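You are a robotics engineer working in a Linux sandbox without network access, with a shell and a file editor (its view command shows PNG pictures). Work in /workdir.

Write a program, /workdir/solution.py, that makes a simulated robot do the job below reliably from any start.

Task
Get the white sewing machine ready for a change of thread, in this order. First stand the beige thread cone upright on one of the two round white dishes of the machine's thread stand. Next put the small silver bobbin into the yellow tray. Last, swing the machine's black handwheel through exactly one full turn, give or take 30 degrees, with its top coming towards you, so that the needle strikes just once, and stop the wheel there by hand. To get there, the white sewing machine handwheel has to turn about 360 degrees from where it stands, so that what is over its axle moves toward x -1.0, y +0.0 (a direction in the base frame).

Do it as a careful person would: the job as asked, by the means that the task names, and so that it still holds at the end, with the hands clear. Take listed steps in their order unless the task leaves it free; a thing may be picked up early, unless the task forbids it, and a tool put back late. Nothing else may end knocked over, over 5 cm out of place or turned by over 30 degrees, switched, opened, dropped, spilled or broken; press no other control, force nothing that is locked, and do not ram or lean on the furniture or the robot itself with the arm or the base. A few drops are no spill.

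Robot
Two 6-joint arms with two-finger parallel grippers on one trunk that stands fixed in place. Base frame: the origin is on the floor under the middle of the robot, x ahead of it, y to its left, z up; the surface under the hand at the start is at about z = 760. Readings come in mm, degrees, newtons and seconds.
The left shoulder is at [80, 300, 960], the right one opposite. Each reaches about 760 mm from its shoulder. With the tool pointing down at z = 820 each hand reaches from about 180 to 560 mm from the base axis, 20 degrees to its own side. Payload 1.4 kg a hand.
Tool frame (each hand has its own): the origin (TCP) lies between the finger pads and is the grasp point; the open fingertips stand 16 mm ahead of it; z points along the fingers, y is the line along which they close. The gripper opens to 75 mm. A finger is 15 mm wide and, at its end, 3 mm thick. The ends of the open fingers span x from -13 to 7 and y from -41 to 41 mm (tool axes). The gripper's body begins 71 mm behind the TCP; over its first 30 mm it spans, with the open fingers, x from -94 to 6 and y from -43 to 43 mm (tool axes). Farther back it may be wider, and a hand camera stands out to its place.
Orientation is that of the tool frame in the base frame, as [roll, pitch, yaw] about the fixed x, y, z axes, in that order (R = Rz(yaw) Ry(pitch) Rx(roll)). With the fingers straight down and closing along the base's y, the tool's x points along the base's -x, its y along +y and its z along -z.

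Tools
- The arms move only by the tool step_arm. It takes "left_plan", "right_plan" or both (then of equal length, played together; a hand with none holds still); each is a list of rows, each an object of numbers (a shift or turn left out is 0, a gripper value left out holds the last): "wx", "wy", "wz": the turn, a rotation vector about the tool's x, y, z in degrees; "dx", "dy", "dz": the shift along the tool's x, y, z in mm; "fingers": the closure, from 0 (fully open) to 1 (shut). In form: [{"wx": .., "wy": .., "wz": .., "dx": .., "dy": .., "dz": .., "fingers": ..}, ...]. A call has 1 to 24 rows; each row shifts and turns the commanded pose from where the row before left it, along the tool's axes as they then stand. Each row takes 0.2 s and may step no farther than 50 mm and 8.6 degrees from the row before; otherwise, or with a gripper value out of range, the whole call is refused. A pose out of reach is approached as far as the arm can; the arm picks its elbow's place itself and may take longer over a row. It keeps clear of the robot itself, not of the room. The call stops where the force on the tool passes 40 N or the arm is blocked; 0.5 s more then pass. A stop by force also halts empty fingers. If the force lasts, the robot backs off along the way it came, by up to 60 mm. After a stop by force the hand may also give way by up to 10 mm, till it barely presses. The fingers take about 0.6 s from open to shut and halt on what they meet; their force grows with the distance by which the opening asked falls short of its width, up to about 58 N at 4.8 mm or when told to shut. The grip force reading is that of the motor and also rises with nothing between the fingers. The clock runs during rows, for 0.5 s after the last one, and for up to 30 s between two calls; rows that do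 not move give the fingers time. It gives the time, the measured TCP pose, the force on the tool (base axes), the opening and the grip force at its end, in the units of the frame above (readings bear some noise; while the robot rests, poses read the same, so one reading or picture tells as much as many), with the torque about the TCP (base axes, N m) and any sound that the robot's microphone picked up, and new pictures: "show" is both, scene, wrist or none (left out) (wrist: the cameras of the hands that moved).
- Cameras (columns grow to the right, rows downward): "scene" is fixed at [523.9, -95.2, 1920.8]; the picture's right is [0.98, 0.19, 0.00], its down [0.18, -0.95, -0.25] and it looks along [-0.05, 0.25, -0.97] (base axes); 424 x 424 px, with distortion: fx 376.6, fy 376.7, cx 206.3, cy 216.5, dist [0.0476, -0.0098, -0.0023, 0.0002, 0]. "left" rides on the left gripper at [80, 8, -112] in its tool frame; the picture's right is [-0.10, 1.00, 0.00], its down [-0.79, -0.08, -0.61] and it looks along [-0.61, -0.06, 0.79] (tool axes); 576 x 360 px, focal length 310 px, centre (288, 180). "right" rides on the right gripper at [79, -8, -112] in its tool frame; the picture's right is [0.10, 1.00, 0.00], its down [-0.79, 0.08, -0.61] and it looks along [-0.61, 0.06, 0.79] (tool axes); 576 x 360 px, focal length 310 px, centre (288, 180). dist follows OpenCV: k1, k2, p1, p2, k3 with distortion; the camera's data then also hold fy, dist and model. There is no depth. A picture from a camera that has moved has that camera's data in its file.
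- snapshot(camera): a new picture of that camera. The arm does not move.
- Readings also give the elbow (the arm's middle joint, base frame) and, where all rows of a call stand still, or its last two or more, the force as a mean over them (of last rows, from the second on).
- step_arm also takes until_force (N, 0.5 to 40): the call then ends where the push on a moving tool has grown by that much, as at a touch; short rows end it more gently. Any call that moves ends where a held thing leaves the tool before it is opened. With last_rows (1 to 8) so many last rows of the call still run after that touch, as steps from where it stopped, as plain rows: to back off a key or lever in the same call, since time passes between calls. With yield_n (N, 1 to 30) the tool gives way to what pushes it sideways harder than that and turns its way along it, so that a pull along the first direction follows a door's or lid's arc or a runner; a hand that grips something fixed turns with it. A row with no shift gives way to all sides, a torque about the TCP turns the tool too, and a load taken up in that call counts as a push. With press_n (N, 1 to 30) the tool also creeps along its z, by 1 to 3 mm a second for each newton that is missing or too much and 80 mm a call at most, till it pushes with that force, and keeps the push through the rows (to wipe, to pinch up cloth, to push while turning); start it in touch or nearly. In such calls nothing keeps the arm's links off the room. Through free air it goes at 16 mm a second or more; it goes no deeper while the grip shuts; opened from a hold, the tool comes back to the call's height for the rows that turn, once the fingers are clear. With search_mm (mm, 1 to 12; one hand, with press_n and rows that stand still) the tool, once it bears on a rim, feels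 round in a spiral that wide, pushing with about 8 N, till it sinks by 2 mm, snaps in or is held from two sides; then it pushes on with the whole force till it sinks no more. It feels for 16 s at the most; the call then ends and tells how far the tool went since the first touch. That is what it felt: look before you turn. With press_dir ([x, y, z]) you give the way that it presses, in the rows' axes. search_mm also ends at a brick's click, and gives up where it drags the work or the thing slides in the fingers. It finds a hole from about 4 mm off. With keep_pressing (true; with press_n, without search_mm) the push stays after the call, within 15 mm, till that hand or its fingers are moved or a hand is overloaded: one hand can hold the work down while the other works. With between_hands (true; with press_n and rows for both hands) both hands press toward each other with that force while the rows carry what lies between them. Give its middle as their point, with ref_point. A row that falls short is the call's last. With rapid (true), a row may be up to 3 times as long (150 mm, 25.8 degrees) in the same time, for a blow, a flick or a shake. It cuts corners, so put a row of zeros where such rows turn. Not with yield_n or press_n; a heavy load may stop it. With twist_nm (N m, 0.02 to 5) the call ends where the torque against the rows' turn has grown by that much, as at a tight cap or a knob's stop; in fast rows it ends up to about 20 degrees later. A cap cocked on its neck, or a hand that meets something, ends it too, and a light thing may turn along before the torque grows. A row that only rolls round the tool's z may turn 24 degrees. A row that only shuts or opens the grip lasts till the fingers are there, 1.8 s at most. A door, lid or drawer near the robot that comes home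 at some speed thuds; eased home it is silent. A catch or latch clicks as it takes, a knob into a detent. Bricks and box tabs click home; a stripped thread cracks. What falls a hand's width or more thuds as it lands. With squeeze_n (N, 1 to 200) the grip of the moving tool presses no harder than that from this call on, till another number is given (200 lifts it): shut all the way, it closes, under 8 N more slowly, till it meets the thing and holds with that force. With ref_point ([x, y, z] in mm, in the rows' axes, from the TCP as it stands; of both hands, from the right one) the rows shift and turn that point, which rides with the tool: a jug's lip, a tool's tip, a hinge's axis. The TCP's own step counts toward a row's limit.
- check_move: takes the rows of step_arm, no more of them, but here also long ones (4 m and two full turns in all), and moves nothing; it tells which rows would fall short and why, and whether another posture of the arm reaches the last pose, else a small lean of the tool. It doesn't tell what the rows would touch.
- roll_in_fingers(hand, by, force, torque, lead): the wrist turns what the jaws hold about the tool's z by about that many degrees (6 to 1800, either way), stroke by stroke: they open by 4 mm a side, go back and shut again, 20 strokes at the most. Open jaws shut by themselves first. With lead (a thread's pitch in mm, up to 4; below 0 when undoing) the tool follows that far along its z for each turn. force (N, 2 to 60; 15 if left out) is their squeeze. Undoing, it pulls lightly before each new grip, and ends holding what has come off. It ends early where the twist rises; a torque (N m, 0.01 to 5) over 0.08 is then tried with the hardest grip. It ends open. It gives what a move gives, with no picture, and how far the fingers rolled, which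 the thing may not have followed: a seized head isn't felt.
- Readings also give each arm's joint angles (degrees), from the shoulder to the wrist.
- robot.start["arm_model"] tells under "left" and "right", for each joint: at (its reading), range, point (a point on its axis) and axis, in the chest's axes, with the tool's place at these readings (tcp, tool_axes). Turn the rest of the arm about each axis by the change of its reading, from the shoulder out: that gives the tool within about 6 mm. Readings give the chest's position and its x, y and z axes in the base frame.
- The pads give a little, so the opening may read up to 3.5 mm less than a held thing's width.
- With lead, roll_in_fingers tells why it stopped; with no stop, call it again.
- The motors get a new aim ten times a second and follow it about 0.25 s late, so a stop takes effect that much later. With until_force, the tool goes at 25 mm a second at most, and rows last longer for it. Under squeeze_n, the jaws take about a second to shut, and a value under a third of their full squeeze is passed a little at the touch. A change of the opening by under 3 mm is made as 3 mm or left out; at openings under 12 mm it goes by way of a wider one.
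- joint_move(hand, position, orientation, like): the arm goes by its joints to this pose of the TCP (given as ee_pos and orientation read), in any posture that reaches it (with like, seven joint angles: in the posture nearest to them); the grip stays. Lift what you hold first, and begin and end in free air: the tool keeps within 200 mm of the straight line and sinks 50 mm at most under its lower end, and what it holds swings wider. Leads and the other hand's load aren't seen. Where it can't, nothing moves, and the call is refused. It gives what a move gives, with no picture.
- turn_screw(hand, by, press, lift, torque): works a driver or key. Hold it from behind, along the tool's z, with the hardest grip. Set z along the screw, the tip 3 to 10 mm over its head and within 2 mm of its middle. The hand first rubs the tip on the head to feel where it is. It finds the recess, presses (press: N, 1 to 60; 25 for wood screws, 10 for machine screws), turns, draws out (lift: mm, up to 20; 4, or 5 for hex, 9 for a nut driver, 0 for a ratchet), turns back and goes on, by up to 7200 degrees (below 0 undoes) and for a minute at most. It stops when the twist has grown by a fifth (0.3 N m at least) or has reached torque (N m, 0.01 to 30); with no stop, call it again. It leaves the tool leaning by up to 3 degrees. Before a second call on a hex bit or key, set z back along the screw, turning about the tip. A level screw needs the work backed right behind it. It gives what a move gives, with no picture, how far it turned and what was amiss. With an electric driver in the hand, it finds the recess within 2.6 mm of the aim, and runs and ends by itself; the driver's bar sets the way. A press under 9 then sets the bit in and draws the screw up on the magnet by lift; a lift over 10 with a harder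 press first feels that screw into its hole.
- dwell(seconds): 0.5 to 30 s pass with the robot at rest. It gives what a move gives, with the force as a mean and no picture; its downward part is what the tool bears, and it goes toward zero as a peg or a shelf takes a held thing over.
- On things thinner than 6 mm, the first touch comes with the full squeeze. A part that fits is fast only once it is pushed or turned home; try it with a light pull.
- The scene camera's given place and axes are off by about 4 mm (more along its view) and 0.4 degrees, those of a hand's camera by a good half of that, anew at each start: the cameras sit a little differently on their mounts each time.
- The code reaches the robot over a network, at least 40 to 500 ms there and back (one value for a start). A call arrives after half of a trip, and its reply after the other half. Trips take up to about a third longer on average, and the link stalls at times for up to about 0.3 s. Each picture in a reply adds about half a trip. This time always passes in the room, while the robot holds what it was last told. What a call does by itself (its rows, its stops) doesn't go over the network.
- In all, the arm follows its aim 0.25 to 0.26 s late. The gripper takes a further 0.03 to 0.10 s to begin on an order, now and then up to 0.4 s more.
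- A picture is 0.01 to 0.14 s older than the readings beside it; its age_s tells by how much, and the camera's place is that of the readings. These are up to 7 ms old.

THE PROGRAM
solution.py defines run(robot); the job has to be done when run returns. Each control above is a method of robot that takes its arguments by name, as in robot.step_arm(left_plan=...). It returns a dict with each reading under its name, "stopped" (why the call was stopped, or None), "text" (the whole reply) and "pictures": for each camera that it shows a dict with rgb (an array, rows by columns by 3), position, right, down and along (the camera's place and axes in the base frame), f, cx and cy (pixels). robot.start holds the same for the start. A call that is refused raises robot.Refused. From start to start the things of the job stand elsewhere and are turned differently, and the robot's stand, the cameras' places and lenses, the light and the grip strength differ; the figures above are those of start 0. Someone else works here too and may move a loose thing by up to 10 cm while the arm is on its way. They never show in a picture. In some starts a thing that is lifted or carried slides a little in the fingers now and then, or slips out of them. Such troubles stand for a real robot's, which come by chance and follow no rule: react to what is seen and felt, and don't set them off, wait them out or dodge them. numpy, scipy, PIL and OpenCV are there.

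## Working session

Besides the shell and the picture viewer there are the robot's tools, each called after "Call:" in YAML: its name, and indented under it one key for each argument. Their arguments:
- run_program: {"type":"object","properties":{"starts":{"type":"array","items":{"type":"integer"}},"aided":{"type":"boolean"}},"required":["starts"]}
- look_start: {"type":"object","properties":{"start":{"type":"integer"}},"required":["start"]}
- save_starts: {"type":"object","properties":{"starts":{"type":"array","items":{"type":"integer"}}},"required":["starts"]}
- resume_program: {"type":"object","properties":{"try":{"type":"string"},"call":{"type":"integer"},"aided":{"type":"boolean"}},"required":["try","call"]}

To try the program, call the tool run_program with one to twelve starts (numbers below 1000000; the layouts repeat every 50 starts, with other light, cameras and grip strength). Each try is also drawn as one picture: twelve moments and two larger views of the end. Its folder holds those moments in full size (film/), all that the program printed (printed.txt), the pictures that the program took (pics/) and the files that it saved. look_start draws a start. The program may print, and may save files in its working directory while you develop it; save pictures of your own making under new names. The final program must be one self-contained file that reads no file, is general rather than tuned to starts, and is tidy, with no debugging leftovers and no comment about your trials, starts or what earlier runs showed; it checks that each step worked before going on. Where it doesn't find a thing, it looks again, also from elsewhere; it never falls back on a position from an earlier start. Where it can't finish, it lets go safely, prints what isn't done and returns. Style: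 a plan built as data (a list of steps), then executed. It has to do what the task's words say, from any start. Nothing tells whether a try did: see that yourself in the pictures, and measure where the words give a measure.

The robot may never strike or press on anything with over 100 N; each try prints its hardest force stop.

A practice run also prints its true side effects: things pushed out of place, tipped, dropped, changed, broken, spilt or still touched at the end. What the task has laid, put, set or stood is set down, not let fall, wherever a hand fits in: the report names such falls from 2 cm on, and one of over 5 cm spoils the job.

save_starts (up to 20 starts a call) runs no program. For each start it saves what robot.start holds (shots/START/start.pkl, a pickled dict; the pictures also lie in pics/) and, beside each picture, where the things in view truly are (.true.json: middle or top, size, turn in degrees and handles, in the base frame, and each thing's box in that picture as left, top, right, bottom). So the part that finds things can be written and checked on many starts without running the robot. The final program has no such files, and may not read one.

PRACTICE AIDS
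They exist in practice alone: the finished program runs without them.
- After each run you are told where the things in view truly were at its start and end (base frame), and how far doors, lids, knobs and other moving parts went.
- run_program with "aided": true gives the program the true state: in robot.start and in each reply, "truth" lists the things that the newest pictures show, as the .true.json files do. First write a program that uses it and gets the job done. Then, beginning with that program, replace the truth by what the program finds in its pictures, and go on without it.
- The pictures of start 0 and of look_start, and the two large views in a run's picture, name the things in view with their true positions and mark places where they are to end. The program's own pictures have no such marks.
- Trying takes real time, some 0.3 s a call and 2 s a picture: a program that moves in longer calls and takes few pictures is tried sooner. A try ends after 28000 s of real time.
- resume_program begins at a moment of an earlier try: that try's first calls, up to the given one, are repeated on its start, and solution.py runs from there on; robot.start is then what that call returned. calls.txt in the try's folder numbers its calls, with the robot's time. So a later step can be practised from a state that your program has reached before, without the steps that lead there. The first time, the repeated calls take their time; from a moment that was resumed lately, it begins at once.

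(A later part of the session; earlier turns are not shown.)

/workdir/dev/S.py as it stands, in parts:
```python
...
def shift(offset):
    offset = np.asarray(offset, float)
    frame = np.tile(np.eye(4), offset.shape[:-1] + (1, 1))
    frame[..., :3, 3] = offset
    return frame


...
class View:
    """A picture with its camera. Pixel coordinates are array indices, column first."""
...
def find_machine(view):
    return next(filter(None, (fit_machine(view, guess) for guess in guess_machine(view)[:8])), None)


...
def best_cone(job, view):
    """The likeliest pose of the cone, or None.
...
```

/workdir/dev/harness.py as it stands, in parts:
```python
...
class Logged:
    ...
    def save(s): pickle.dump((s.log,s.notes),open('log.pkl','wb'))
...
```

Call:
run_program:
  starts: [1472,1522,1524,1517,1520,1521,1526,1529]

```text
start 1472: the program ran to its end; ended at 189 s after 132 calls; force stops 0; side effects: none; picture: runs/071_start1472/film.png
truly, at the start (base frame, mm): thread cone middle [562.0, 156.0, 853.0], turned 107.0 degrees; white sewing machine thread stand top [765.0, 180.0, 966.0], turned -90.0 degrees; bobbin middle [377.0, 136.0, 785.0], turned 162.0 degrees; white sewing machine handwheel middle [535.0, 351.0, 1005.0], turned to -0.0 degrees (shut 0.0, open 360.0); notepad middle [420.0, -340.0, 764.0], turned 100.0 degrees; white sewing machine stitch dial middle [465.0, 435.0, 930.0], turned to 90.0 degrees (shut 0.0, open 180.0); white sewing machine reverse lever middle [457.0, 448.0, 855.0], turned to 0.0 degrees (shut 0.0, open 30.0); oil can middle [500.0, -200.0, 853.0], turned 130.0 degrees; parts tray middle [330.0, 457.0, 789.0], turned -83.0 degrees; thread cone middle [380.0, -70.0, 845.0], turned 177.0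 degrees; seam tape roll middle [550.0, -80.0, 766.0], turned 90.0 degrees; thread cone middle [680.0, -220.0, 833.0], turned -179.0 degrees; thread cone middle [700.0, -100.0, 833.0], turned 27.0 degrees; white sewing machine bobbin cover middle [535.0, 653.0, 799.0], slid to 0.0 (shut 0.0, open 70.0); cardboard core middle [560.0, -580.0, 660.0], turned 90.0 degrees; cardboard core middle [500.0, -620.0, 630.0], turned 90.0 degrees
truly, at the end (base frame, mm): thread cone middle [749.0, 254.0, 1039.0], turned 124.0 degrees; white sewing machine thread stand top [765.0, 180.0, 966.0], turned -90.0 degrees; bobbin middle [343.0, 461.0, 789.0], turned -137.0 degrees; finished tray top [330.0, 457.0, 783.0], turned -83.0 degrees; white sewing machine handwheel middle [535.0, 351.0, 1005.0], turned to 352.3 degrees (shut 0.0, open 360.0); white sewing machine stitch dial middle [465.0, 435.0, 930.0], turned to 90.0 degrees (shut 0.0, open 180.0); parts tray middle [330.0, 457.0, 789.0], turned -83.0 degrees; notepad middle [420.0, -340.0, 764.0], turned 100.0 degrees; oil can middle [500.0, -200.0, 853.0], turned 130.0 degrees; thread cone middle [380.0, -70.0, 845.0], turned 177.0 degrees
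truly, parts that move: white sewing machine handwheel turns from 0 (shut) to 360 (open) degrees: -0 at the start, -0.3 to 352.3 on the way, 352.3 at the end; white sewing machine stitch dial turns from 0 (shut) to 180 (open) degrees: 90 at the start, 90 to 90 on the way, 90 at the end; white sewing machine reverse lever turns from 0 (shut) to 30 (open) degrees: 0 at the start, 0 to 0 on the way, 0 at the end; white sewing machine bobbin cover slides from 0 (shut) to 70 (open) mm: 0 at the start, 0 to 0 on the way, 0 at the end; white sewing machine presser foot slides from 0 (shut) to 18 (open) mm: -0 at the start, -0 to -0 on the way, -0 at the end
Done.

start 1522: the program ran to its end; ended at 237 s after 153 calls; force stops 0; side effects: none; picture: runs/071_start1522/film.png
truly, at the start (base frame, mm): thread cone middle [562.0, 156.0, 853.0], turned 107.0 degrees; white sewing machine thread stand top [765.0, 180.0, 966.0], turned -90.0 degrees; bobbin middle [377.0, 136.0, 785.0], turned 162.0 degrees; white sewing machine handwheel middle [535.0, 351.0, 1005.0], turned to -0.0 degrees (shut 0.0, open 360.0); notepad middle [420.0, -340.0, 764.0], turned 100.0 degrees; white sewing machine stitch dial middle [465.0, 435.0, 930.0], turned to 90.0 degrees (shut 0.0, open 180.0); white sewing machine reverse lever middle [457.0, 448.0, 855.0], turned to 0.0 degrees (shut 0.0, open 30.0); oil can middle [500.0, -200.0, 853.0], turned 130.0 degrees; parts tray middle [330.0, 457.0, 789.0], turned -83.0 degrees; thread cone middle [380.0, -70.0, 845.0], turned 177.0 degrees; seam tape roll middle [550.0, -80.0, 766.0], turned 90.0 degrees; thread cone middle [680.0, -220.0, 833.0], turned -179.0 degrees; thread cone middle [700.0, -100.0, 833.0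], turned 27.0 degrees; white sewing machine bobbin cover middle [535.0, 653.0, 799.0], slid to 0.0 (shut 0.0, open 70.0); cardboard core middle [560.0, -580.0, 660.0], turned 90.0 degrees; needle box middle [820.0, -290.0, 855.0], turned 104.0 degrees
truly, at the end (base frame, mm): thread cone middle [753.0, 262.0, 1039.0], turned 148.0 degrees; white sewing machine thread stand top [765.0, 180.0, 966.0], turned -90.0 degrees; bobbin middle [348.0, 474.0, 789.0], turned 178.0 degrees; finished tray top [330.0, 465.0, 783.0], turned -83.0 degrees; white sewing machine handwheel middle [535.0, 351.0, 1005.0], turned to 351.3 degrees (shut 0.0, open 360.0); white sewing machine stitch dial middle [465.0, 435.0, 930.0], turned to 90.0 degrees (shut 0.0, open 180.0); parts tray middle [330.0, 465.0, 789.0], turned -83.0 degrees; notepad middle [420.0, -340.0, 764.0], turned 100.0 degrees; oil can middle [500.0, -200.0, 853.0], turned 130.0 degrees; thread cone middle [380.0, -70.0, 845.0], turned 177.0 degrees
truly, parts that move: white sewing machine handwheel turns from 0 (shut) to 360 (open) degrees: -0 at the start, -0 to 351.3 on the way, 351.3 at the end; white sewing machine stitch dial turns from 0 (shut) to 180 (open) degrees: 90 at the start, 90 to 90 on the way, 90 at the end; white sewing machine reverse lever turns from 0 (shut) to 30 (open) degrees: 0 at the start, 0 to 0 on the way, 0 at the end; white sewing machine bobbin cover slides from 0 (shut) to 70 (open) mm: 0 at the start, 0 to 0 on the way, 0 at the end; white sewing machine presser foot slides from 0 (shut) to 18 (open) mm: -0 at the start, -0 to -0 on the way, -0 at the end
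pick up the bobbin: the bobbin is not where it seemed to be
Done.

start 1524: the program ran to its end; ended at 219 s after 131 calls; force stops 0; side effects: none; picture: runs/071_start1524/film.png
truly, at the start (base frame, mm): thread cone middle [593.0, 286.0, 853.0], turned -20.0 degrees; white sewing machine thread stand top [765.0, 180.0, 966.0], turned -90.0 degrees; bobbin middle [367.0, 158.0, 785.0], turned 22.0 degrees; white sewing machine handwheel middle [535.0, 351.0, 1005.0], turned to -0.0 degrees (shut 0.0, open 360.0); notepad middle [420.0, -340.0, 764.0], turned 100.0 degrees; parts tray middle [349.0, 364.0, 789.0], turned -76.0 degrees; white sewing machine stitch dial middle [465.0, 435.0, 930.0], turned to 90.0 degrees (shut 0.0, open 180.0); white sewing machine reverse lever middle [457.0, 448.0, 855.0], turned to 0.0 degrees (shut 0.0, open 30.0); oil can middle [500.0, -200.0, 853.0], turned 130.0 degrees; thread cone middle [380.0, -70.0, 845.0], turned 177.0 degrees; seam tape roll middle [550.0, -80.0, 766.0], turned 90.0 degrees; thread cone middle [680.0, -220.0, 833.0], turned -179.0 degrees; tape measure middle [700.0, -390.0, 793.0], turned 120.0 degrees; thread cone middle [700.0, -100.0, 833.0], turned 27.0 degrees; cardboard core middle [560.0, -580.0, 660.0], turned 90.0 degrees; needle box middle [820.0, -290.0, 855.0], turned 104.0 degrees
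truly, at the end (base frame, mm): thread cone middle [758.0, 257.0, 1039.0], turned -79.0 degrees; white sewing machine thread stand top [765.0, 180.0, 966.0], turned -90.0 degrees; bobbin middle [366.0, 365.0, 789.0], turned 64.0 degrees; finished tray top [353.0, 365.0, 783.0], turned -76.0 degrees; white sewing machine handwheel middle [535.0, 351.0, 1005.0], turned to 352.8 degrees (shut 0.0, open 360.0); white sewing machine stitch dial middle [465.0, 435.0, 930.0], turned to 90.0 degrees (shut 0.0, open 180.0); parts tray middle [353.0, 365.0, 789.0], turned -76.0 degrees; white sewing machine reverse lever middle [457.0, 448.0, 855.0], turned to 0.0 degrees (shut 0.0, open 30.0); notepad middle [420.0, -340.0, 764.0], turned 100.0 degrees; oil can middle [500.0, -200.0, 853.0], turned 130.0 degrees; thread cone middle [380.0, -70.0, 845.0], turned 177.0 degrees
truly, parts that move: white sewing machine handwheel turns from 0 (shut) to 360 (open) degrees: -0 at the start, -0.3 to 352.8 on the way, 352.8 at the end; white sewing machine stitch dial turns from 0 (shut) to 180 (open) degrees: 90 at the start, 90 to 90 on the way, 90 at the end; white sewing machine reverse lever turns from 0 (shut) to 30 (open) degrees: 0 at the start, 0 to 0 on the way, 0 at the end; white sewing machine bobbin cover slides from 0 (shut) to 70 (open) mm: 0 at the start, 0 to 0 on the way, 0 at the end; white sewing machine presser foot slides from 0 (shut) to 18 (open) mm: -0 at the start, -0 to -0 on the way, -0 at the end
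Done.

start 1517: the program ran to its end; ended at 262 s after 151 calls; force stops 0; side effects: none; picture: runs/071_start1517/film.png
truly, at the start (base frame, mm): thread cone middle [618.0, 9.0, 853.0], turned 139.0 degrees; white sewing machine thread stand top [765.0, -120.0, 966.0], turned -90.0 degrees; bobbin middle [357.0, -157.0, 785.0], turned 175.0 degrees; finished tray top [353.0, 72.0, 783.0], turned 88.0 degrees; white sewing machine handwheel middle [535.0, 51.0, 1005.0], turned to -0.0 degrees (shut 0.0, open 360.0); thread cone middle [380.0, -370.0, 845.0], turned 177.0 degrees; seam tape roll middle [550.0, -380.0, 766.0], turned 90.0 degrees; oil can middle [500.0, -500.0, 853.0], turned 130.0 degrees; white sewing machine reverse lever middle [457.0, 148.0, 855.0], turned to 0.0 degrees (shut 0.0, open 30.0); white sewing machine stitch dial middle [465.0, 135.0, 930.0], turned to 90.0 degrees (shut 0.0, open 180.0); thread cone middle [700.0, -400.0, 833.0], turned 27.0 degrees; white sewing machine bobbin cover middle [535.0, 353.0, 799.0], slid to 0.0 (shut 0.0, open 70.0); parts tray middle [353.0, 72.0, 789.0], turned 88.0 degrees; cross screwdriver middle [720.0, -315.0, 772.0], turned -180.0 degrees; thread cone middle [680.0, -520.0, 833.0], turned -179.0 degrees; notepad middle [420.0, -640.0, 764.0], turned 100.0 degrees
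truly, at the end (base frame, mm): thread cone middle [755.0, -213.0, 1039.0], turned 79.0 degrees; white sewing machine thread stand top [765.0, -120.0, 966.0], turned -90.0 degrees; bobbin middle [355.0, 73.0, 789.0], turned -120.0 degrees; finished tray top [356.0, 71.0, 783.0], turned 88.0 degrees; white sewing machine handwheel middle [535.0, 51.0, 1005.0], turned to 358.3 degrees (shut 0.0, open 360.0); thread cone middle [380.0, -370.0, 845.0], turned 177.0 degrees; white sewing machine stitch dial middle [465.0, 135.0, 930.0], turned to 90.0 degrees (shut 0.0, open 180.0); white sewing machine reverse lever middle [457.0, 148.0, 855.0], turned to 0.0 degrees (shut 0.0, open 30.0); oil can middle [500.0, -500.0, 853.0], turned 130.0 degrees; white sewing machine bobbin cover middle [535.0, 353.0, 799.0], slid to 0.0 (shut 0.0, open 70.0); parts tray middle [356.0, 71.0, 789.0], turned 88.0 degrees; seam tape roll middle [550.0, -380.0, 766.0], turned 90.0 degrees; notepad middle [420.0, -640.0, 764.0], turned 100.0 degrees
truly, parts that move: white sewing machine handwheel turns from 0 (shut) to 360 (open) degrees: -0 at the start, -0 to 358.3 on the way, 358.3 at the end; white sewing machine reverse lever turns from 0 (shut) to 30 (open) degrees: 0 at the start, 0 to 0 on the way, 0 at the end; white sewing machine stitch dial turns from 0 (shut) to 180 (open) degrees: 90 at the start, 90 to 90 on the way, 90 at the end; white sewing machine bobbin cover slides from 0 (shut) to 70 (open) mm: 0 at the start, 0 to 0 on the way, 0 at the end; white sewing machine table power switch turns from 0 (shut) to 90 (open) degrees: 0 at the start, 0 to 0 on the way, 0 at the end
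pick up the bobbin: the bobbin is not where it seemed to be
Done.

start 1520: the program ran to its end; ended at 193 s after 129 calls; force stops 0; side effects: none; picture: runs/071_start1520/film.png
truly, at the start (base frame, mm): thread cone middle [599.0, -98.0, 853.0], turned -155.0 degrees; white sewing machine thread stand top [715.0, -70.0, 966.0], turned -90.0 degrees; bobbin middle [264.0, 8.0, 785.0], turned 2.0 degrees; finished tray top [283.0, 175.0, 783.0], turned 65.0 degrees; white sewing machine handwheel middle [485.0, 101.0, 1005.0], turned to -0.0 degrees (shut 0.0, open 360.0); thread cone middle [330.0, -320.0, 845.0], turned 177.0 degrees; oil can middle [450.0, -450.0, 853.0], turned 130.0 degrees; seam tape roll middle [500.0, -330.0, 766.0], turned 90.0 degrees; white sewing machine bobbin cover middle [485.0, 403.0, 799.0], slid to 0.0 (shut 0.0, open 70.0); white sewing machine reverse lever middle [407.0, 198.0, 855.0], turned to 0.0 degrees (shut 0.0, open 30.0); parts tray middle [283.0, 175.0, 789.0], turned 65.0 degrees; white sewing machine stitch dial middle [415.0, 185.0, 930.0], turned to 90.0 degrees (shut 0.0, open 180.0); thread cone middle [650.0, -350.0, 833.0], turned 27.0 degrees; thread cone middle [630.0, -470.0, 833.0], turned -179.0 degrees; cross screwdriver middle [670.0, -265.0, 772.0], turned -180.0 degrees; notepad middle [370.0, -590.0, 764.0], turned 100.0 degrees
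truly, at the end (base frame, mm): thread cone middle [714.0, -151.0, 1039.0], turned -155.0 degrees; white sewing machine thread stand top [715.0, -70.0, 966.0], turned -90.0 degrees; bobbin middle [277.0, 176.0, 789.0], turned 7.0 degrees; finished tray top [277.0, 171.0, 783.0], turned 66.0 degrees; white sewing machine handwheel middle [485.0, 101.0, 1005.0], turned to 357.3 degrees (shut 0.0, open 360.0); thread cone middle [330.0, -320.0, 845.0], turned 177.0 degrees; oil can middle [450.0, -450.0, 853.0], turned 130.0 degrees; seam tape roll middle [500.0, -330.0, 766.0], turned 90.0 degrees; notepad middle [370.0, -590.0, 764.0], turned 100.0 degrees; white sewing machine stitch dial middle [415.0, 185.0, 930.0], turned to 90.0 degrees (shut 0.0, open 180.0); parts tray middle [277.0, 171.0, 789.0], turned 66.0 degrees; white sewing machine reverse lever middle [407.0, 198.0, 855.0], turned to 0.0 degrees (shut 0.0, open 30.0); thread cone middle [650.0, -350.0, 833.0], turned 27.0 degrees
truly, parts that move: white sewing machine handwheel turns from 0 (shut) to 360 (open) degrees: -0 at the start, -0 to 357.3 on the way, 357.3 at the end; white sewing machine bobbin cover slides from 0 (shut) to 70 (open) mm: 0 at the start, 0 to 0 on the way, 0 at the end; white sewing machine reverse lever turns from 0 (shut) to 30 (open) degrees: 0 at the start, 0 to 0 on the way, 0 at the end; white sewing machine stitch dial turns from 0 (shut) to 180 (open) degrees: 90 at the start, 90 to 90 on the way, 90 at the end; white sewing machine table power switch turns from 0 (shut) to 90 (open) degrees: 0 at the start, 0 to 0 on the way, 0 at the end
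Done.

start 1521: the program ran to its end; ended at 220 s after 132 calls; force stops 0; side effects: none; picture: runs/071_start1521/film.png
truly, at the start (base frame, mm): thread cone middle [491.0, 63.0, 853.0], turned -105.0 degrees; white sewing machine thread stand top [715.0, -70.0, 966.0], turned -90.0 degrees; bobbin middle [341.0, -25.0, 785.0], turned 155.0 degrees; finished tray top [279.0, 92.0, 783.0], turned -102.0 degrees; white sewing machine handwheel middle [485.0, 101.0, 1005.0], turned to -0.0 degrees (shut 0.0, open 360.0); thread cone middle [330.0, -320.0, 845.0], turned 177.0 degrees; oil can middle [450.0, -450.0, 853.0], turned 130.0 degrees; seam tape roll middle [500.0, -330.0, 766.0], turned 90.0 degrees; white sewing machine bobbin cover middle [485.0, 403.0, 799.0], slid to 0.0 (shut 0.0, open 70.0); white sewing machine reverse lever middle [407.0, 198.0, 855.0], turned to 0.0 degrees (shut 0.0, open 30.0); white sewing machine stitch dial middle [415.0, 185.0, 930.0], turned to 90.0 degrees (shut 0.0, open 180.0); white sewing machine foot lifter middle [446.0, 565.0, 912.0], turned to -0.0 degrees (shut 0.0, open 60.0); white sewing machine presser foot middle [493.0, 510.0, 831.0], slid to -0.0 (shut 0.0, open 18.0); thread cone middle [650.0, -350.0, 833.0], turned 27.0 degrees; thread cone middle [630.0, -470.0, 833.0], turned -179.0 degrees; cross screwdriver middle [670.0, -265.0, 772.0], turned -180.0 degrees
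truly, at the end (base frame, mm): thread cone middle [704.0, -159.0, 1039.0], turned -163.0 degrees; white sewing machine thread stand top [715.0, -70.0, 966.0], turned -90.0 degrees; bobbin middle [280.0, 91.0, 789.0], turned 169.0 degrees; finished tray top [279.0, 92.0, 783.0], turned -102.0 degrees; white sewing machine handwheel middle [485.0, 101.0, 1005.0], turned to 361.6 degrees (shut 0.0, open 360.0); thread cone middle [330.0, -320.0, 845.0], turned 177.0 degrees; white sewing machine foot lifter middle [446.0, 565.0, 912.0], turned to -0.0 degrees (shut 0.0, open 60.0); oil can middle [450.0, -450.0, 853.0], turned 130.0 degrees; white sewing machine stitch dial middle [415.0, 185.0, 930.0], turned to 90.0 degrees (shut 0.0, open 180.0); white sewing machine reverse lever middle [407.0, 198.0, 855.0], turned to 0.0 degrees (shut 0.0, open 30.0); white sewing machine presser foot middle [493.0, 510.0, 831.0], slid to -0.0 (shut 0.0, open 18.0); white sewing machine bobbin cover middle [485.0, 403.0, 799.0], slid to 0.0 (shut 0.0, open 70.0); seam tape roll middle [500.0, -330.0, 766.0], turned 90.0 degrees; notepad middle [370.0, -590.0, 764.0], turned 100.0 degrees; parts tray middle [279.0, 92.0, 789.0], turned -102.0 degrees; thread cone middle [650.0, -350.0, 833.0], turned 27.0 degrees
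truly, parts that move: white sewing machine handwheel turns from 0 (shut) to 360 (open) degrees: -0 at the start, -0 to 361.6 on the way, 361.6 at the end; white sewing machine bobbin cover slides from 0 (shut) to 70 (open) mm: 0 at the start, 0 to 0 on the way, 0 at the end; white sewing machine reverse lever turns from 0 (shut) to 30 (open) degrees: 0 at the start, 0 to 0 on the way, 0 at the end; white sewing machine stitch dial turns from 0 (shut) to 180 (open) degrees: 90 at the start, 90 to 90 on the way, 90 at the end; white sewing machine foot lifter turns from 0 (shut) to 60 (open) degrees: -0 at the start, -0 to -0 on the way, -0 at the end; white sewing machine presser foot slides from 0 (shut) to 18 (open) mm: -0 at the start, -0 to -0 on the way, -0 at the end; white sewing machine table power switch turns from 0 (shut) to 90 (open) degrees: 0 at the start, 0 to 0 on the way, 0 at the end
Done.

start 1526: the program ran to its end; ended at 209 s after 130 calls; force stops 0; side effects: none; picture: runs/071_start1526/film.png
truly, at the start (base frame, mm): thread cone middle [473.0, -34.0, 853.0], turned -179.0 degrees; white sewing machine thread stand top [715.0, -70.0, 966.0], turned -90.0 degrees; bobbin middle [238.0, -31.0, 785.0], turned -155.0 degrees; finished tray top [277.0, 137.0, 783.0], turned 111.0 degrees; white sewing machine handwheel middle [485.0, 101.0, 1005.0], turned to -0.0 degrees (shut 0.0, open 360.0); thread cone middle [330.0, -320.0, 845.0], turned 177.0 degrees; oil can middle [450.0, -450.0, 853.0], turned 130.0 degrees; seam tape roll middle [500.0, -330.0, 766.0], turned 90.0 degrees; white sewing machine bobbin cover middle [485.0, 403.0, 799.0], slid to 0.0 (shut 0.0, open 70.0); white sewing machine reverse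 lever middle [407.0, 198.0, 855.0], turned to 0.0 degrees (shut 0.0, open 30.0); white sewing machine stitch dial middle [415.0, 185.0, 930.0], turned to 90.0 degrees (shut 0.0, open 180.0); white sewing machine foot lifter middle [446.0, 565.0, 912.0], turned to -0.0 degrees (shut 0.0, open 60.0); parts tray middle [277.0, 137.0, 789.0], turned 111.0 degrees; thread cone middle [650.0, -350.0, 833.0], turned 27.0 degrees; thread cone middle [630.0, -470.0, 833.0], turned -179.0 degrees; cross screwdriver middle [670.0, -265.0, 772.0], turned -180.0 degrees
truly, at the end (base frame, mm): thread cone middle [712.0, -159.0, 1039.0], turned -179.0 degrees; white sewing machine thread stand top [715.0, -70.0, 966.0], turned -90.0 degrees; bobbin middle [273.0, 137.0, 789.0], turned -125.0 degrees; finished tray top [277.0, 137.0, 783.0], turned 111.0 degrees; white sewing machine handwheel middle [485.0, 101.0, 1005.0], turned to 356.1 degrees (shut 0.0, open 360.0); thread cone middle [330.0, -320.0, 845.0], turned 177.0 degrees; oil can middle [450.0, -450.0, 853.0], turned 130.0 degrees; white sewing machine foot lifter middle [446.0, 565.0, 912.0], turned to -0.0 degrees (shut 0.0, open 60.0); seam tape roll middle [500.0, -330.0, 766.0], turned 90.0 degrees; notepad middle [370.0, -590.0, 764.0], turned 100.0 degrees; white sewing machine stitch dial middle [415.0, 185.0, 930.0], turned to 90.0 degrees (shut 0.0, open 180.0); white sewing machine bobbin cover middle [485.0, 403.0, 799.0], slid to 0.0 (shut 0.0, open 70.0); white sewing machine reverse lever middle [407.0, 198.0, 855.0], turned to 0.0 degrees (shut 0.0, open 30.0); parts tray middle [277.0, 137.0, 789.0], turned 111.0 degrees; thread cone middle [650.0, -350.0, 833.0], turned 27.0 degrees; thread cone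 middle [630.0, -470.0, 833.0], turned -179.0 degrees
truly, parts that move: white sewing machine handwheel turns from 0 (shut) to 360 (open) degrees: -0 at the start, -0 to 356.1 on the way, 356.1 at the end; white sewing machine bobbin cover slides from 0 (shut) to 70 (open) mm: 0 at the start, 0 to 0 on the way, 0 at the end; white sewing machine reverse lever turns from 0 (shut) to 30 (open) degrees: 0 at the start, 0 to 0 on the way, 0 at the end; white sewing machine stitch dial turns from 0 (shut) to 180 (open) degrees: 90 at the start, 90 to 90 on the way, 90 at the end; white sewing machine foot lifter turns from 0 (shut) to 60 (open) degrees: -0 at the start, -0 to -0 on the way, -0 at the end; white sewing machine table power switch turns from 0 (shut) to 90 (open) degrees: 0 at the start, 0 to 0 on the way, 0 at the end
Done.

start 1529: the program ran to its end; ended at 242 s after 139 calls; force stops 0; side effects: none; picture: runs/071_start1529/film.png
truly, at the start (base frame, mm): thread cone middle [567.0, 55.0, 853.0], turned 61.0 degrees; white sewing machine thread stand top [715.0, -70.0, 966.0], turned -90.0 degrees; bobbin middle [401.0, -65.0, 785.0], turned 159.0 degrees; finished tray top [292.0, 120.0, 783.0], turned -82.0 degrees; white sewing machine handwheel middle [485.0, 101.0, 1005.0], turned to -0.0 degrees (shut 0.0, open 360.0); thread cone middle [330.0, -320.0, 845.0], turned 177.0 degrees; oil can middle [450.0, -450.0, 853.0], turned 130.0 degrees; seam tape roll middle [500.0, -330.0, 766.0], turned 90.0 degrees; white sewing machine bobbin cover middle [485.0, 403.0, 799.0], slid to 0.0 (shut 0.0, open 70.0); white sewing machine reverse lever middle [407.0, 198.0, 855.0], turned to 0.0 degrees (shut 0.0, open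 30.0); white sewing machine stitch dial middle [415.0, 185.0, 930.0], turned to 90.0 degrees (shut 0.0, open 180.0); white sewing machine foot lifter middle [446.0, 565.0, 912.0], turned to -0.0 degrees (shut 0.0, open 60.0); thread cone middle [650.0, -350.0, 833.0], turned 27.0 degrees; parts tray middle [292.0, 120.0, 789.0], turned -82.0 degrees; thread cone middle [630.0, -470.0, 833.0], turned -179.0 degrees; cross screwdriver middle [670.0, -265.0, 772.0], turned -180.0 degrees
truly, at the end (base frame, mm): thread cone middle [702.0, -158.0, 1039.0], turned 21.0 degrees; white sewing machine thread stand top [715.0, -70.0, 966.0], turned -90.0 degrees; bobbin middle [298.0, 122.0, 789.0], turned -136.0 degrees; finished tray top [292.0, 120.0, 783.0], turned -82.0 degrees; white sewing machine handwheel middle [485.0, 101.0, 1005.0], turned to 355.9 degrees (shut 0.0, open 360.0); thread cone middle [330.0, -320.0, 845.0], turned 177.0 degrees; white sewing machine foot lifter middle [446.0, 565.0, 912.0], turned to -0.0 degrees (shut 0.0, open 60.0); oil can middle [450.0, -450.0, 853.0], turned 130.0 degrees; white sewing machine stitch dial middle [415.0, 185.0, 930.0], turned to 90.0 degrees (shut 0.0, open 180.0); white sewing machine reverse lever middle [407.0, 198.0, 855.0], turned to 0.0 degrees (shut 0.0, open 30.0); white sewing machine presser foot middle [493.0, 510.0, 831.0], slid to -0.0 (shut 0.0, open 18.0); seam tape roll middle [500.0, -330.0, 766.0], turned 90.0 degrees; notepad middle [370.0, -590.0, 764.0], turned 100.0 degrees; parts tray middle [292.0, 120.0, 789.0], turned -82.0 degrees; thread cone middle [650.0, -350.0, 833.0], turned 27.0 degrees; thread cone middle [630.0, -470.0, 833.0], turned -179.0 degrees
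truly, parts that move: white sewing machine handwheel turns from 0 (shut) to 360 (open) degrees: -0 at the start, -0 to 355.9 on the way, 355.9 at the end; white sewing machine bobbin cover slides from 0 (shut) to 70 (open) mm: 0 at the start, 0 to 0 on the way, 0 at the end; white sewing machine reverse lever turns from 0 (shut) to 30 (open) degrees: 0 at the start, 0 to 0 on the way, 0 at the end; white sewing machine stitch dial turns from 0 (shut) to 180 (open) degrees: 90 at the start, 90 to 90 on the way, 90 at the end; white sewing machine foot lifter turns from 0 (shut) to 60 (open) degrees: -0 at the start, -0 to -0 on the way, -0 at the end; white sewing machine table power switch turns from 0 (shut) to 90 (open) degrees: 0 at the start, 0 to 0 on the way, 0 at the end; white sewing machine presser foot slides from 0 (shut) to 18 (open) mm: -0 at the start, -0 to -0 on the way, -0 at the end
Done.
```

```bash
cd /workdir/dev; cat > t_amb4.py <<'E'
from t_amb import *
from types import SimpleNamespace as N
d='/workdir/runs/070_start1472/pics/'
def load(d,n):
    pic=json.load(open(d+n+'.json'));pic['rgb']=np.array(Image.open(d+n+'.png').convert('RGB'));return View(pic)
v=load(d,'038_scene');M,pose=find_machine(v)[:2]
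for n in ('035_scene','038_scene','053_scene','071_scene','108_scene','145_scene'):
    v=load(d,n);v.pose=pose
    out=[best_cone(N(rig=N(machine=M),places={'cone':k},cone_brought=True),v)[:3,3] for k in (None,shift([722.7,63.1,966.]))]
    print(n,out)
E
python t_amb4.py; cd ..; for s in 1522 1517; do ls runs/071_start$s/pics | grep png | tr '\n' ' '; echo; done
```

```text
035_scene [array([547.3, 157.5, 780.1]), array([547.3, 157.5, 780.1])]
038_scene [array([547.4, 157.6, 780. ]), array([547.4, 157.6, 780. ])]
053_scene [array([547.7, 157.7, 780. ]), array([547.7, 157.7, 780. ])]
071_scene [array([547.5, 157.7, 780. ]), array([547.5, 157.7, 780. ])]
108_scene [array([547.3, 157.6, 780. ]), array([547.3, 157.6, 780. ])]
145_scene [array([547.7, 157.7, 780. ]), array([547.7, 157.7, 780. ])]
000_left.png 000_right.png 000_scene.png 001_scene.png 005_scene.png 009_scene.png 012_left.png 017_left.png 021_left.png 027_left.png 031_left.png 037_left.png 050_left.png 053_scene.png 057_left.png 060_left.png 064_scene.png 066_scene.png 070_left.png 075_left.png 087_left.png 094_left.png 096_left.png 100_left.png 119_left.png 121_scene.png 125_left.png 128_left.png 132_left.png 134_left.png 136_left.png 138_left.png 141_left.png 143_left.png 145_left.png 147_left.png 149_left.png 152_left.png 154_left.png 156_left.png 158_left.png 161_left.png 163_left.png 165_left.png 167_left.png 169_left.png 171_left.png 177_left.png 179_scene.png 
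000_left.png 000_right.png 000_scene.png 001_scene.png 006_scene.png 011_scene.png 014_right.png 020_right.png 027_right.png 035_right.png 039_right.png 047_right.png 058_right.png 061_scene.png 065_right.png 069_right.png 072_scene.png 075_scene.png 080_left.png 086_left.png 096_left.png 101_left.png 105_left.png 123_left.png 125_scene.png 130_right.png 133_right.png 136_right.png 139_right.png 141_right.png 143_right.png 145_right.png 148_right.png 150_right.png 152_right.png 154_right.png 156_right.png 159_right.png 161_right.png 163_right.png 165_right.png 168_right.png 170_right.png 176_right.png 180_scene.png 
```

```bash
cd /workdir; python - <<'E'
from PIL import Image
im=Image.new('RGB',(4*424,424))
for i,(s,n) in enumerate([(1522,'053'),(1522,'066'),(1517,'061'),(1517,'075')]): im.paste(Image.open(f'runs/071_start{s}/pics/{n}_scene.png'),(424*i,0))
im.save('dev/a.png')
E
```

```text
(no output)
```

View /workdir/dev/a.png

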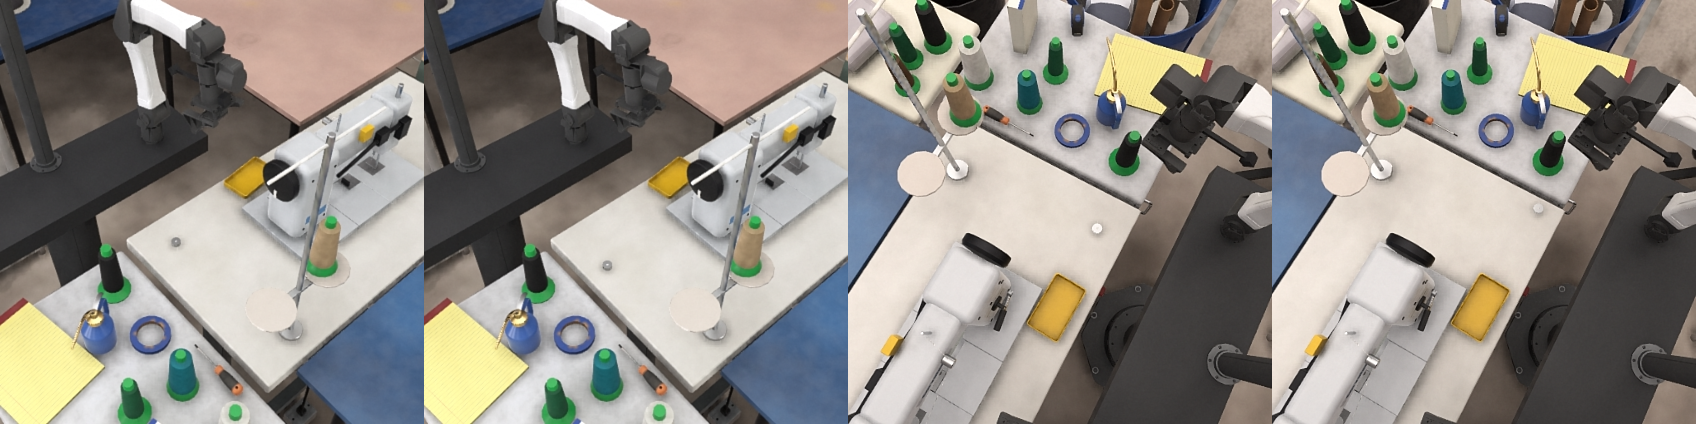

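Call:
run_program:
  starts: [1561,1562,1564,1568,1573,1578,1580,1583,1584,1585,1590,1595]

```text
start 1561: the program ran to its end; ended at 226 s after 151 calls; force stops 0; side effects: none; picture: runs/072_start1561/film.png
truly, at the start (base frame, mm): thread cone middle [562.0, -196.0, 853.0], turned -153.0 degrees; white sewing machine thread stand top [765.0, -120.0, 966.0], turned -90.0 degrees; bobbin middle [431.0, -83.0, 785.0], turned -180.0 degrees; finished tray top [329.0, 68.0, 783.0], turned -77.0 degrees; white sewing machine handwheel middle [535.0, 51.0, 1005.0], turned to -0.0 degrees (shut 0.0, open 360.0); thread cone middle [380.0, -370.0, 845.0], turned 177.0 degrees; seam tape roll middle [550.0, -380.0, 766.0], turned 90.0 degrees; oil can middle [500.0, -500.0, 853.0], turned 130.0 degrees; white sewing machine reverse lever middle [457.0, 148.0, 855.0], turned to 0.0 degrees (shut 0.0, open 30.0); thread cone middle [700.0, -400.0, 833.0], turned 27.0 degrees; white sewing machine stitch dial middle [465.0, 135.0, 930.0], turned to 90.0 degrees (shut 0.0, open 180.0); white sewing machine bobbin cover middle [535.0, 353.0, 799.0], slid to 0.0 (shut 0.0, open 70.0); cross screwdriver middle [720.0, -315.0, 772.0], turned -180.0 degrees; parts tray middle [329.0, 68.0, 789.0], turned -77.0 degrees; thread cone middle [680.0, -520.0, 833.0], turned -179.0 degrees; notepad middle [420.0, -640.0, 764.0], turned 100.0 degrees
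truly, at the end (base frame, mm): thread cone middle [759.0, -204.0, 1039.0], turned -132.0 degrees; white sewing machine thread stand top [765.0, -120.0, 966.0], turned -90.0 degrees; bobbin middle [334.0, 79.0, 789.0], turned -152.0 degrees; finished tray top [329.0, 68.0, 783.0], turned -77.0 degrees; white sewing machine handwheel middle [535.0, 51.0, 1005.0], turned to 369.7 degrees (shut 0.0, open 360.0); thread cone middle [380.0, -370.0, 845.0], turned 177.0 degrees; white sewing machine stitch dial middle [465.0, 135.0, 930.0], turned to 90.0 degrees (shut 0.0, open 180.0); white sewing machine reverse lever middle [457.0, 148.0, 855.0], turned to 0.0 degrees (shut 0.0, open 30.0); oil can middle [500.0, -500.0, 853.0], turned 130.0 degrees; white sewing machine bobbin cover middle [535.0, 353.0, 799.0], slid to 0.0 (shut 0.0, open 70.0); parts tray middle [329.0, 68.0, 789.0], turned -77.0 degrees; seam tape roll middle [550.0, -380.0, 766.0], turned 90.0 degrees; notepad middle [420.0, -640.0, 764.0], turned 100.0 degrees
truly, parts that move: white sewing machine handwheel turns from 0 (shut) to 360 (open) degrees: -0 at the start, -0 to 369.7 on the way, 369.7 at the end; white sewing machine reverse lever turns from 0 (shut) to 30 (open) degrees: 0 at the start, 0 to 0 on the way, 0 at the end; white sewing machine stitch dial turns from 0 (shut) to 180 (open) degrees: 90 at the start, 90 to 90 on the way, 90 at the end; white sewing machine bobbin cover slides from 0 (shut) to 70 (open) mm: 0 at the start, 0 to 0 on the way, 0 at the end; white sewing machine table power switch turns from 0 (shut) to 90 (open) degrees: 0 at the start, 0 to 0 on the way, 0 at the end; white sewing machine presser foot slides from 0 (shut) to 18 (open) mm: -0 at the start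, -0 to -0 on the way, -0 at the end
pick up the bobbin: the bobbin is not where it seemed to be
Done.

start 1562: the program ran to its end; ended at 231 s after 150 calls; force stops 0; side effects: none; picture: runs/072_start1562/film.png
truly, at the start (base frame, mm): thread cone middle [455.0, 7.0, 853.0], turned -163.0 degrees; white sewing machine thread stand top [715.0, -70.0, 966.0], turned -90.0 degrees; bobbin middle [299.0, -60.0, 785.0], turned 170.0 degrees; finished tray top [281.0, 226.0, 783.0], turned 114.0 degrees; white sewing machine handwheel middle [485.0, 101.0, 1005.0], turned to -0.0 degrees (shut 0.0, open 360.0); thread cone middle [330.0, -320.0, 845.0], turned 177.0 degrees; oil can middle [450.0, -450.0, 853.0], turned 130.0 degrees; seam tape roll middle [500.0, -330.0, 766.0], turned 90.0 degrees; parts tray middle [281.0, 226.0, 789.0], turned 114.0 degrees; white sewing machine bobbin cover middle [485.0, 403.0, 799.0], slid to 0.0 (shut 0.0, open 70.0); white sewing machine reverse lever middle [407.0, 198.0, 855.0], turned to 0.0 degrees (shut 0.0, open 30.0); white sewing machine stitch dial middle [415.0, 185.0, 930.0], turned to 90.0 degrees (shut 0.0, open 180.0); white sewing machine foot lifter middle [446.0, 565.0, 912.0], turned to -0.0 degrees (shut 0.0, open 60.0); white sewing machine presser foot middle [493.0, 510.0, 831.0], slid to -0.0 (shut 0.0, open 18.0); thread cone middle [650.0, -350.0, 833.0], turned 27.0 degrees; thread cone middle [630.0, -470.0, 833.0], turned -179.0 degrees
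truly, at the end (base frame, mm): thread cone middle [706.0, -155.0, 1039.0], turned 177.0 degrees; white sewing machine thread stand top [715.0, -70.0, 966.0], turned -90.0 degrees; bobbin middle [283.0, 224.0, 789.0], turned 30.0 degrees; finished tray top [284.0, 224.0, 783.0], turned 114.0 degrees; white sewing machine handwheel middle [485.0, 101.0, 1005.0], turned to 354.4 degrees (shut 0.0, open 360.0); thread cone middle [330.0, -320.0, 845.0], turned 177.0 degrees; white sewing machine foot lifter middle [446.0, 565.0, 912.0], turned to -0.0 degrees (shut 0.0, open 60.0); oil can middle [450.0, -450.0, 853.0], turned 130.0 degrees; white sewing machine stitch dial middle [415.0, 185.0, 930.0], turned to 90.0 degrees (shut 0.0, open 180.0); parts tray middle [284.0, 224.0, 789.0], turned 114.0 degrees; white sewing machine reverse lever middle [407.0, 198.0, 855.0], turned to 0.0 degrees (shut 0.0, open 30.0); white sewing machine bobbin cover middle [485.0, 403.0, 799.0], slid to 0.0 (shut 0.0, open 70.0); white sewing machine presser foot middle [493.0, 510.0, 831.0], slid to -0.0 (shut 0.0, open 18.0); seam tape roll middle [500.0, -330.0, 766.0], turned 90.0 degrees; notepad middle [370.0, -590.0, 764.0], turned 100.0 degrees; thread cone middle [650.0, -350.0, 833.0], turned 27.0 degrees
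truly, parts that move: white sewing machine handwheel turns from 0 (shut) to 360 (open) degrees: -0 at the start, -0 to 354.4 on the way, 354.4 at the end; white sewing machine bobbin cover slides from 0 (shut) to 70 (open) mm: 0 at the start, 0 to 0 on the way, 0 at the end; white sewing machine reverse lever turns from 0 (shut) to 30 (open) degrees: 0 at the start, 0 to 0 on the way, 0 at the end; white sewing machine stitch dial turns from 0 (shut) to 180 (open) degrees: 90 at the start, 90 to 90 on the way, 90 at the end; white sewing machine foot lifter turns from 0 (shut) to 60 (open) degrees: -0 at the start, -0 to -0 on the way, -0 at the end; white sewing machine presser foot slides from 0 (shut) to 18 (open) mm: -0 at the start, -0 to -0 on the way, -0 at the end; white sewing machine table power switch turns from 0 (shut) to 90 (open) degrees: 0 at the start, 0 to 0 on the way, 0 at the end
pick up the bobbin: the bobbin is not where it seemed to be
Done.

start 1564: the program ran to its end; ended at 205 s after 139 calls; force stops 0; side effects: none; picture: runs/072_start1564/film.png
truly, at the start (base frame, mm): thread cone middle [477.0, -87.0, 853.0], turned 73.0 degrees; white sewing machine thread stand top [715.0, -70.0, 966.0], turned -90.0 degrees; bobbin middle [359.0, -59.0, 785.0], turned -52.0 degrees; finished tray top [258.0, 112.0, 783.0], turned -90.0 degrees; white sewing machine handwheel middle [485.0, 101.0, 1005.0], turned to -0.0 degrees (shut 0.0, open 360.0); thread cone middle [330.0, -320.0, 845.0], turned 177.0 degrees; oil can middle [450.0, -450.0, 853.0], turned 130.0 degrees; seam tape roll middle [500.0, -330.0, 766.0], turned 90.0 degrees; white sewing machine bobbin cover middle [485.0, 403.0, 799.0], slid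 to 0.0 (shut 0.0, open 70.0); white sewing machine reverse lever middle [407.0, 198.0, 855.0], turned to 0.0 degrees (shut 0.0, open 30.0); white sewing machine stitch dial middle [415.0, 185.0, 930.0], turned to 90.0 degrees (shut 0.0, open 180.0); white sewing machine foot lifter middle [446.0, 565.0, 912.0], turned to -0.0 degrees (shut 0.0, open 60.0); thread cone middle [650.0, -350.0, 833.0], turned 27.0 degrees; parts tray middle [258.0, 112.0, 789.0], turned -90.0 degrees; thread cone middle [630.0, -470.0, 833.0], turned -179.0 degrees; cross screwdriver middle [670.0, -265.0, 772.0], turned -180.0 degrees
truly, at the end (base frame, mm): thread cone middle [707.0, -144.0, 1039.0], turned 126.0 degrees; white sewing machine thread stand top [715.0, -70.0, 966.0], turned -90.0 degrees; bobbin middle [262.0, 121.0, 789.0], turned 69.0 degrees; finished tray top [258.0, 112.0, 783.0], turned -90.0 degrees; white sewing machine handwheel middle [485.0, 101.0, 1005.0], turned to 354.4 degrees (shut 0.0, open 360.0); thread cone middle [330.0, -320.0, 845.0], turned 177.0 degrees; oil can middle [450.0, -450.0, 853.0], turned 130.0 degrees; white sewing machine foot lifter middle [446.0, 565.0, 912.0], turned to -0.0 degrees (shut 0.0, open 60.0); seam tape roll middle [500.0, -330.0, 766.0], turned 90.0 degrees; notepad middle [370.0, -590.0, 764.0], turned 100.0 degrees; white sewing machine presser foot middle [493.0, 510.0, 831.0], slid to -0.0 (shut 0.0, open 18.0); white sewing machine stitch dial middle [415.0, 185.0, 930.0], turned to 90.0 degrees (shut 0.0, open 180.0); white sewing machine bobbin cover middle [485.0, 403.0, 799.0], slid to 0.0 (shut 0.0, open 70.0); white sewing machine reverse lever middle [407.0, 198.0, 855.0], turned to 0.0 degrees (shut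 0.0, open 30.0); parts tray middle [258.0, 112.0, 789.0], turned -90.0 degrees; thread cone middle [650.0, -350.0, 833.0], turned 27.0 degrees
truly, parts that move: white sewing machine handwheel turns from 0 (shut) to 360 (open) degrees: -0 at the start, -0 to 354.4 on the way, 354.4 at the end; white sewing machine bobbin cover slides from 0 (shut) to 70 (open) mm: 0 at the start, 0 to 0 on the way, 0 at the end; white sewing machine reverse lever turns from 0 (shut) to 30 (open) degrees: 0 at the start, 0 to 0 on the way, 0 at the end; white sewing machine stitch dial turns from 0 (shut) to 180 (open) degrees: 90 at the start, 90 to 90 on the way, 90 at the end; white sewing machine foot lifter turns from 0 (shut) to 60 (open) degrees: -0 at the start, -0 to -0 on the way, -0 at the end; white sewing machine presser foot slides from 0 (shut) to 18 (open) mm: -0 at the start, -0 to -0 on the way, -0 at the end; white sewing machine table power switch turns from 0 (shut) to 90 (open) degrees: 0 at the start, 0 to 0 on the way, 0 at the end
Done.

start 1568: the program ran to its end; ended at 203 s after 137 calls; force stops 0; side effects: none; picture: runs/072_start1568/film.png
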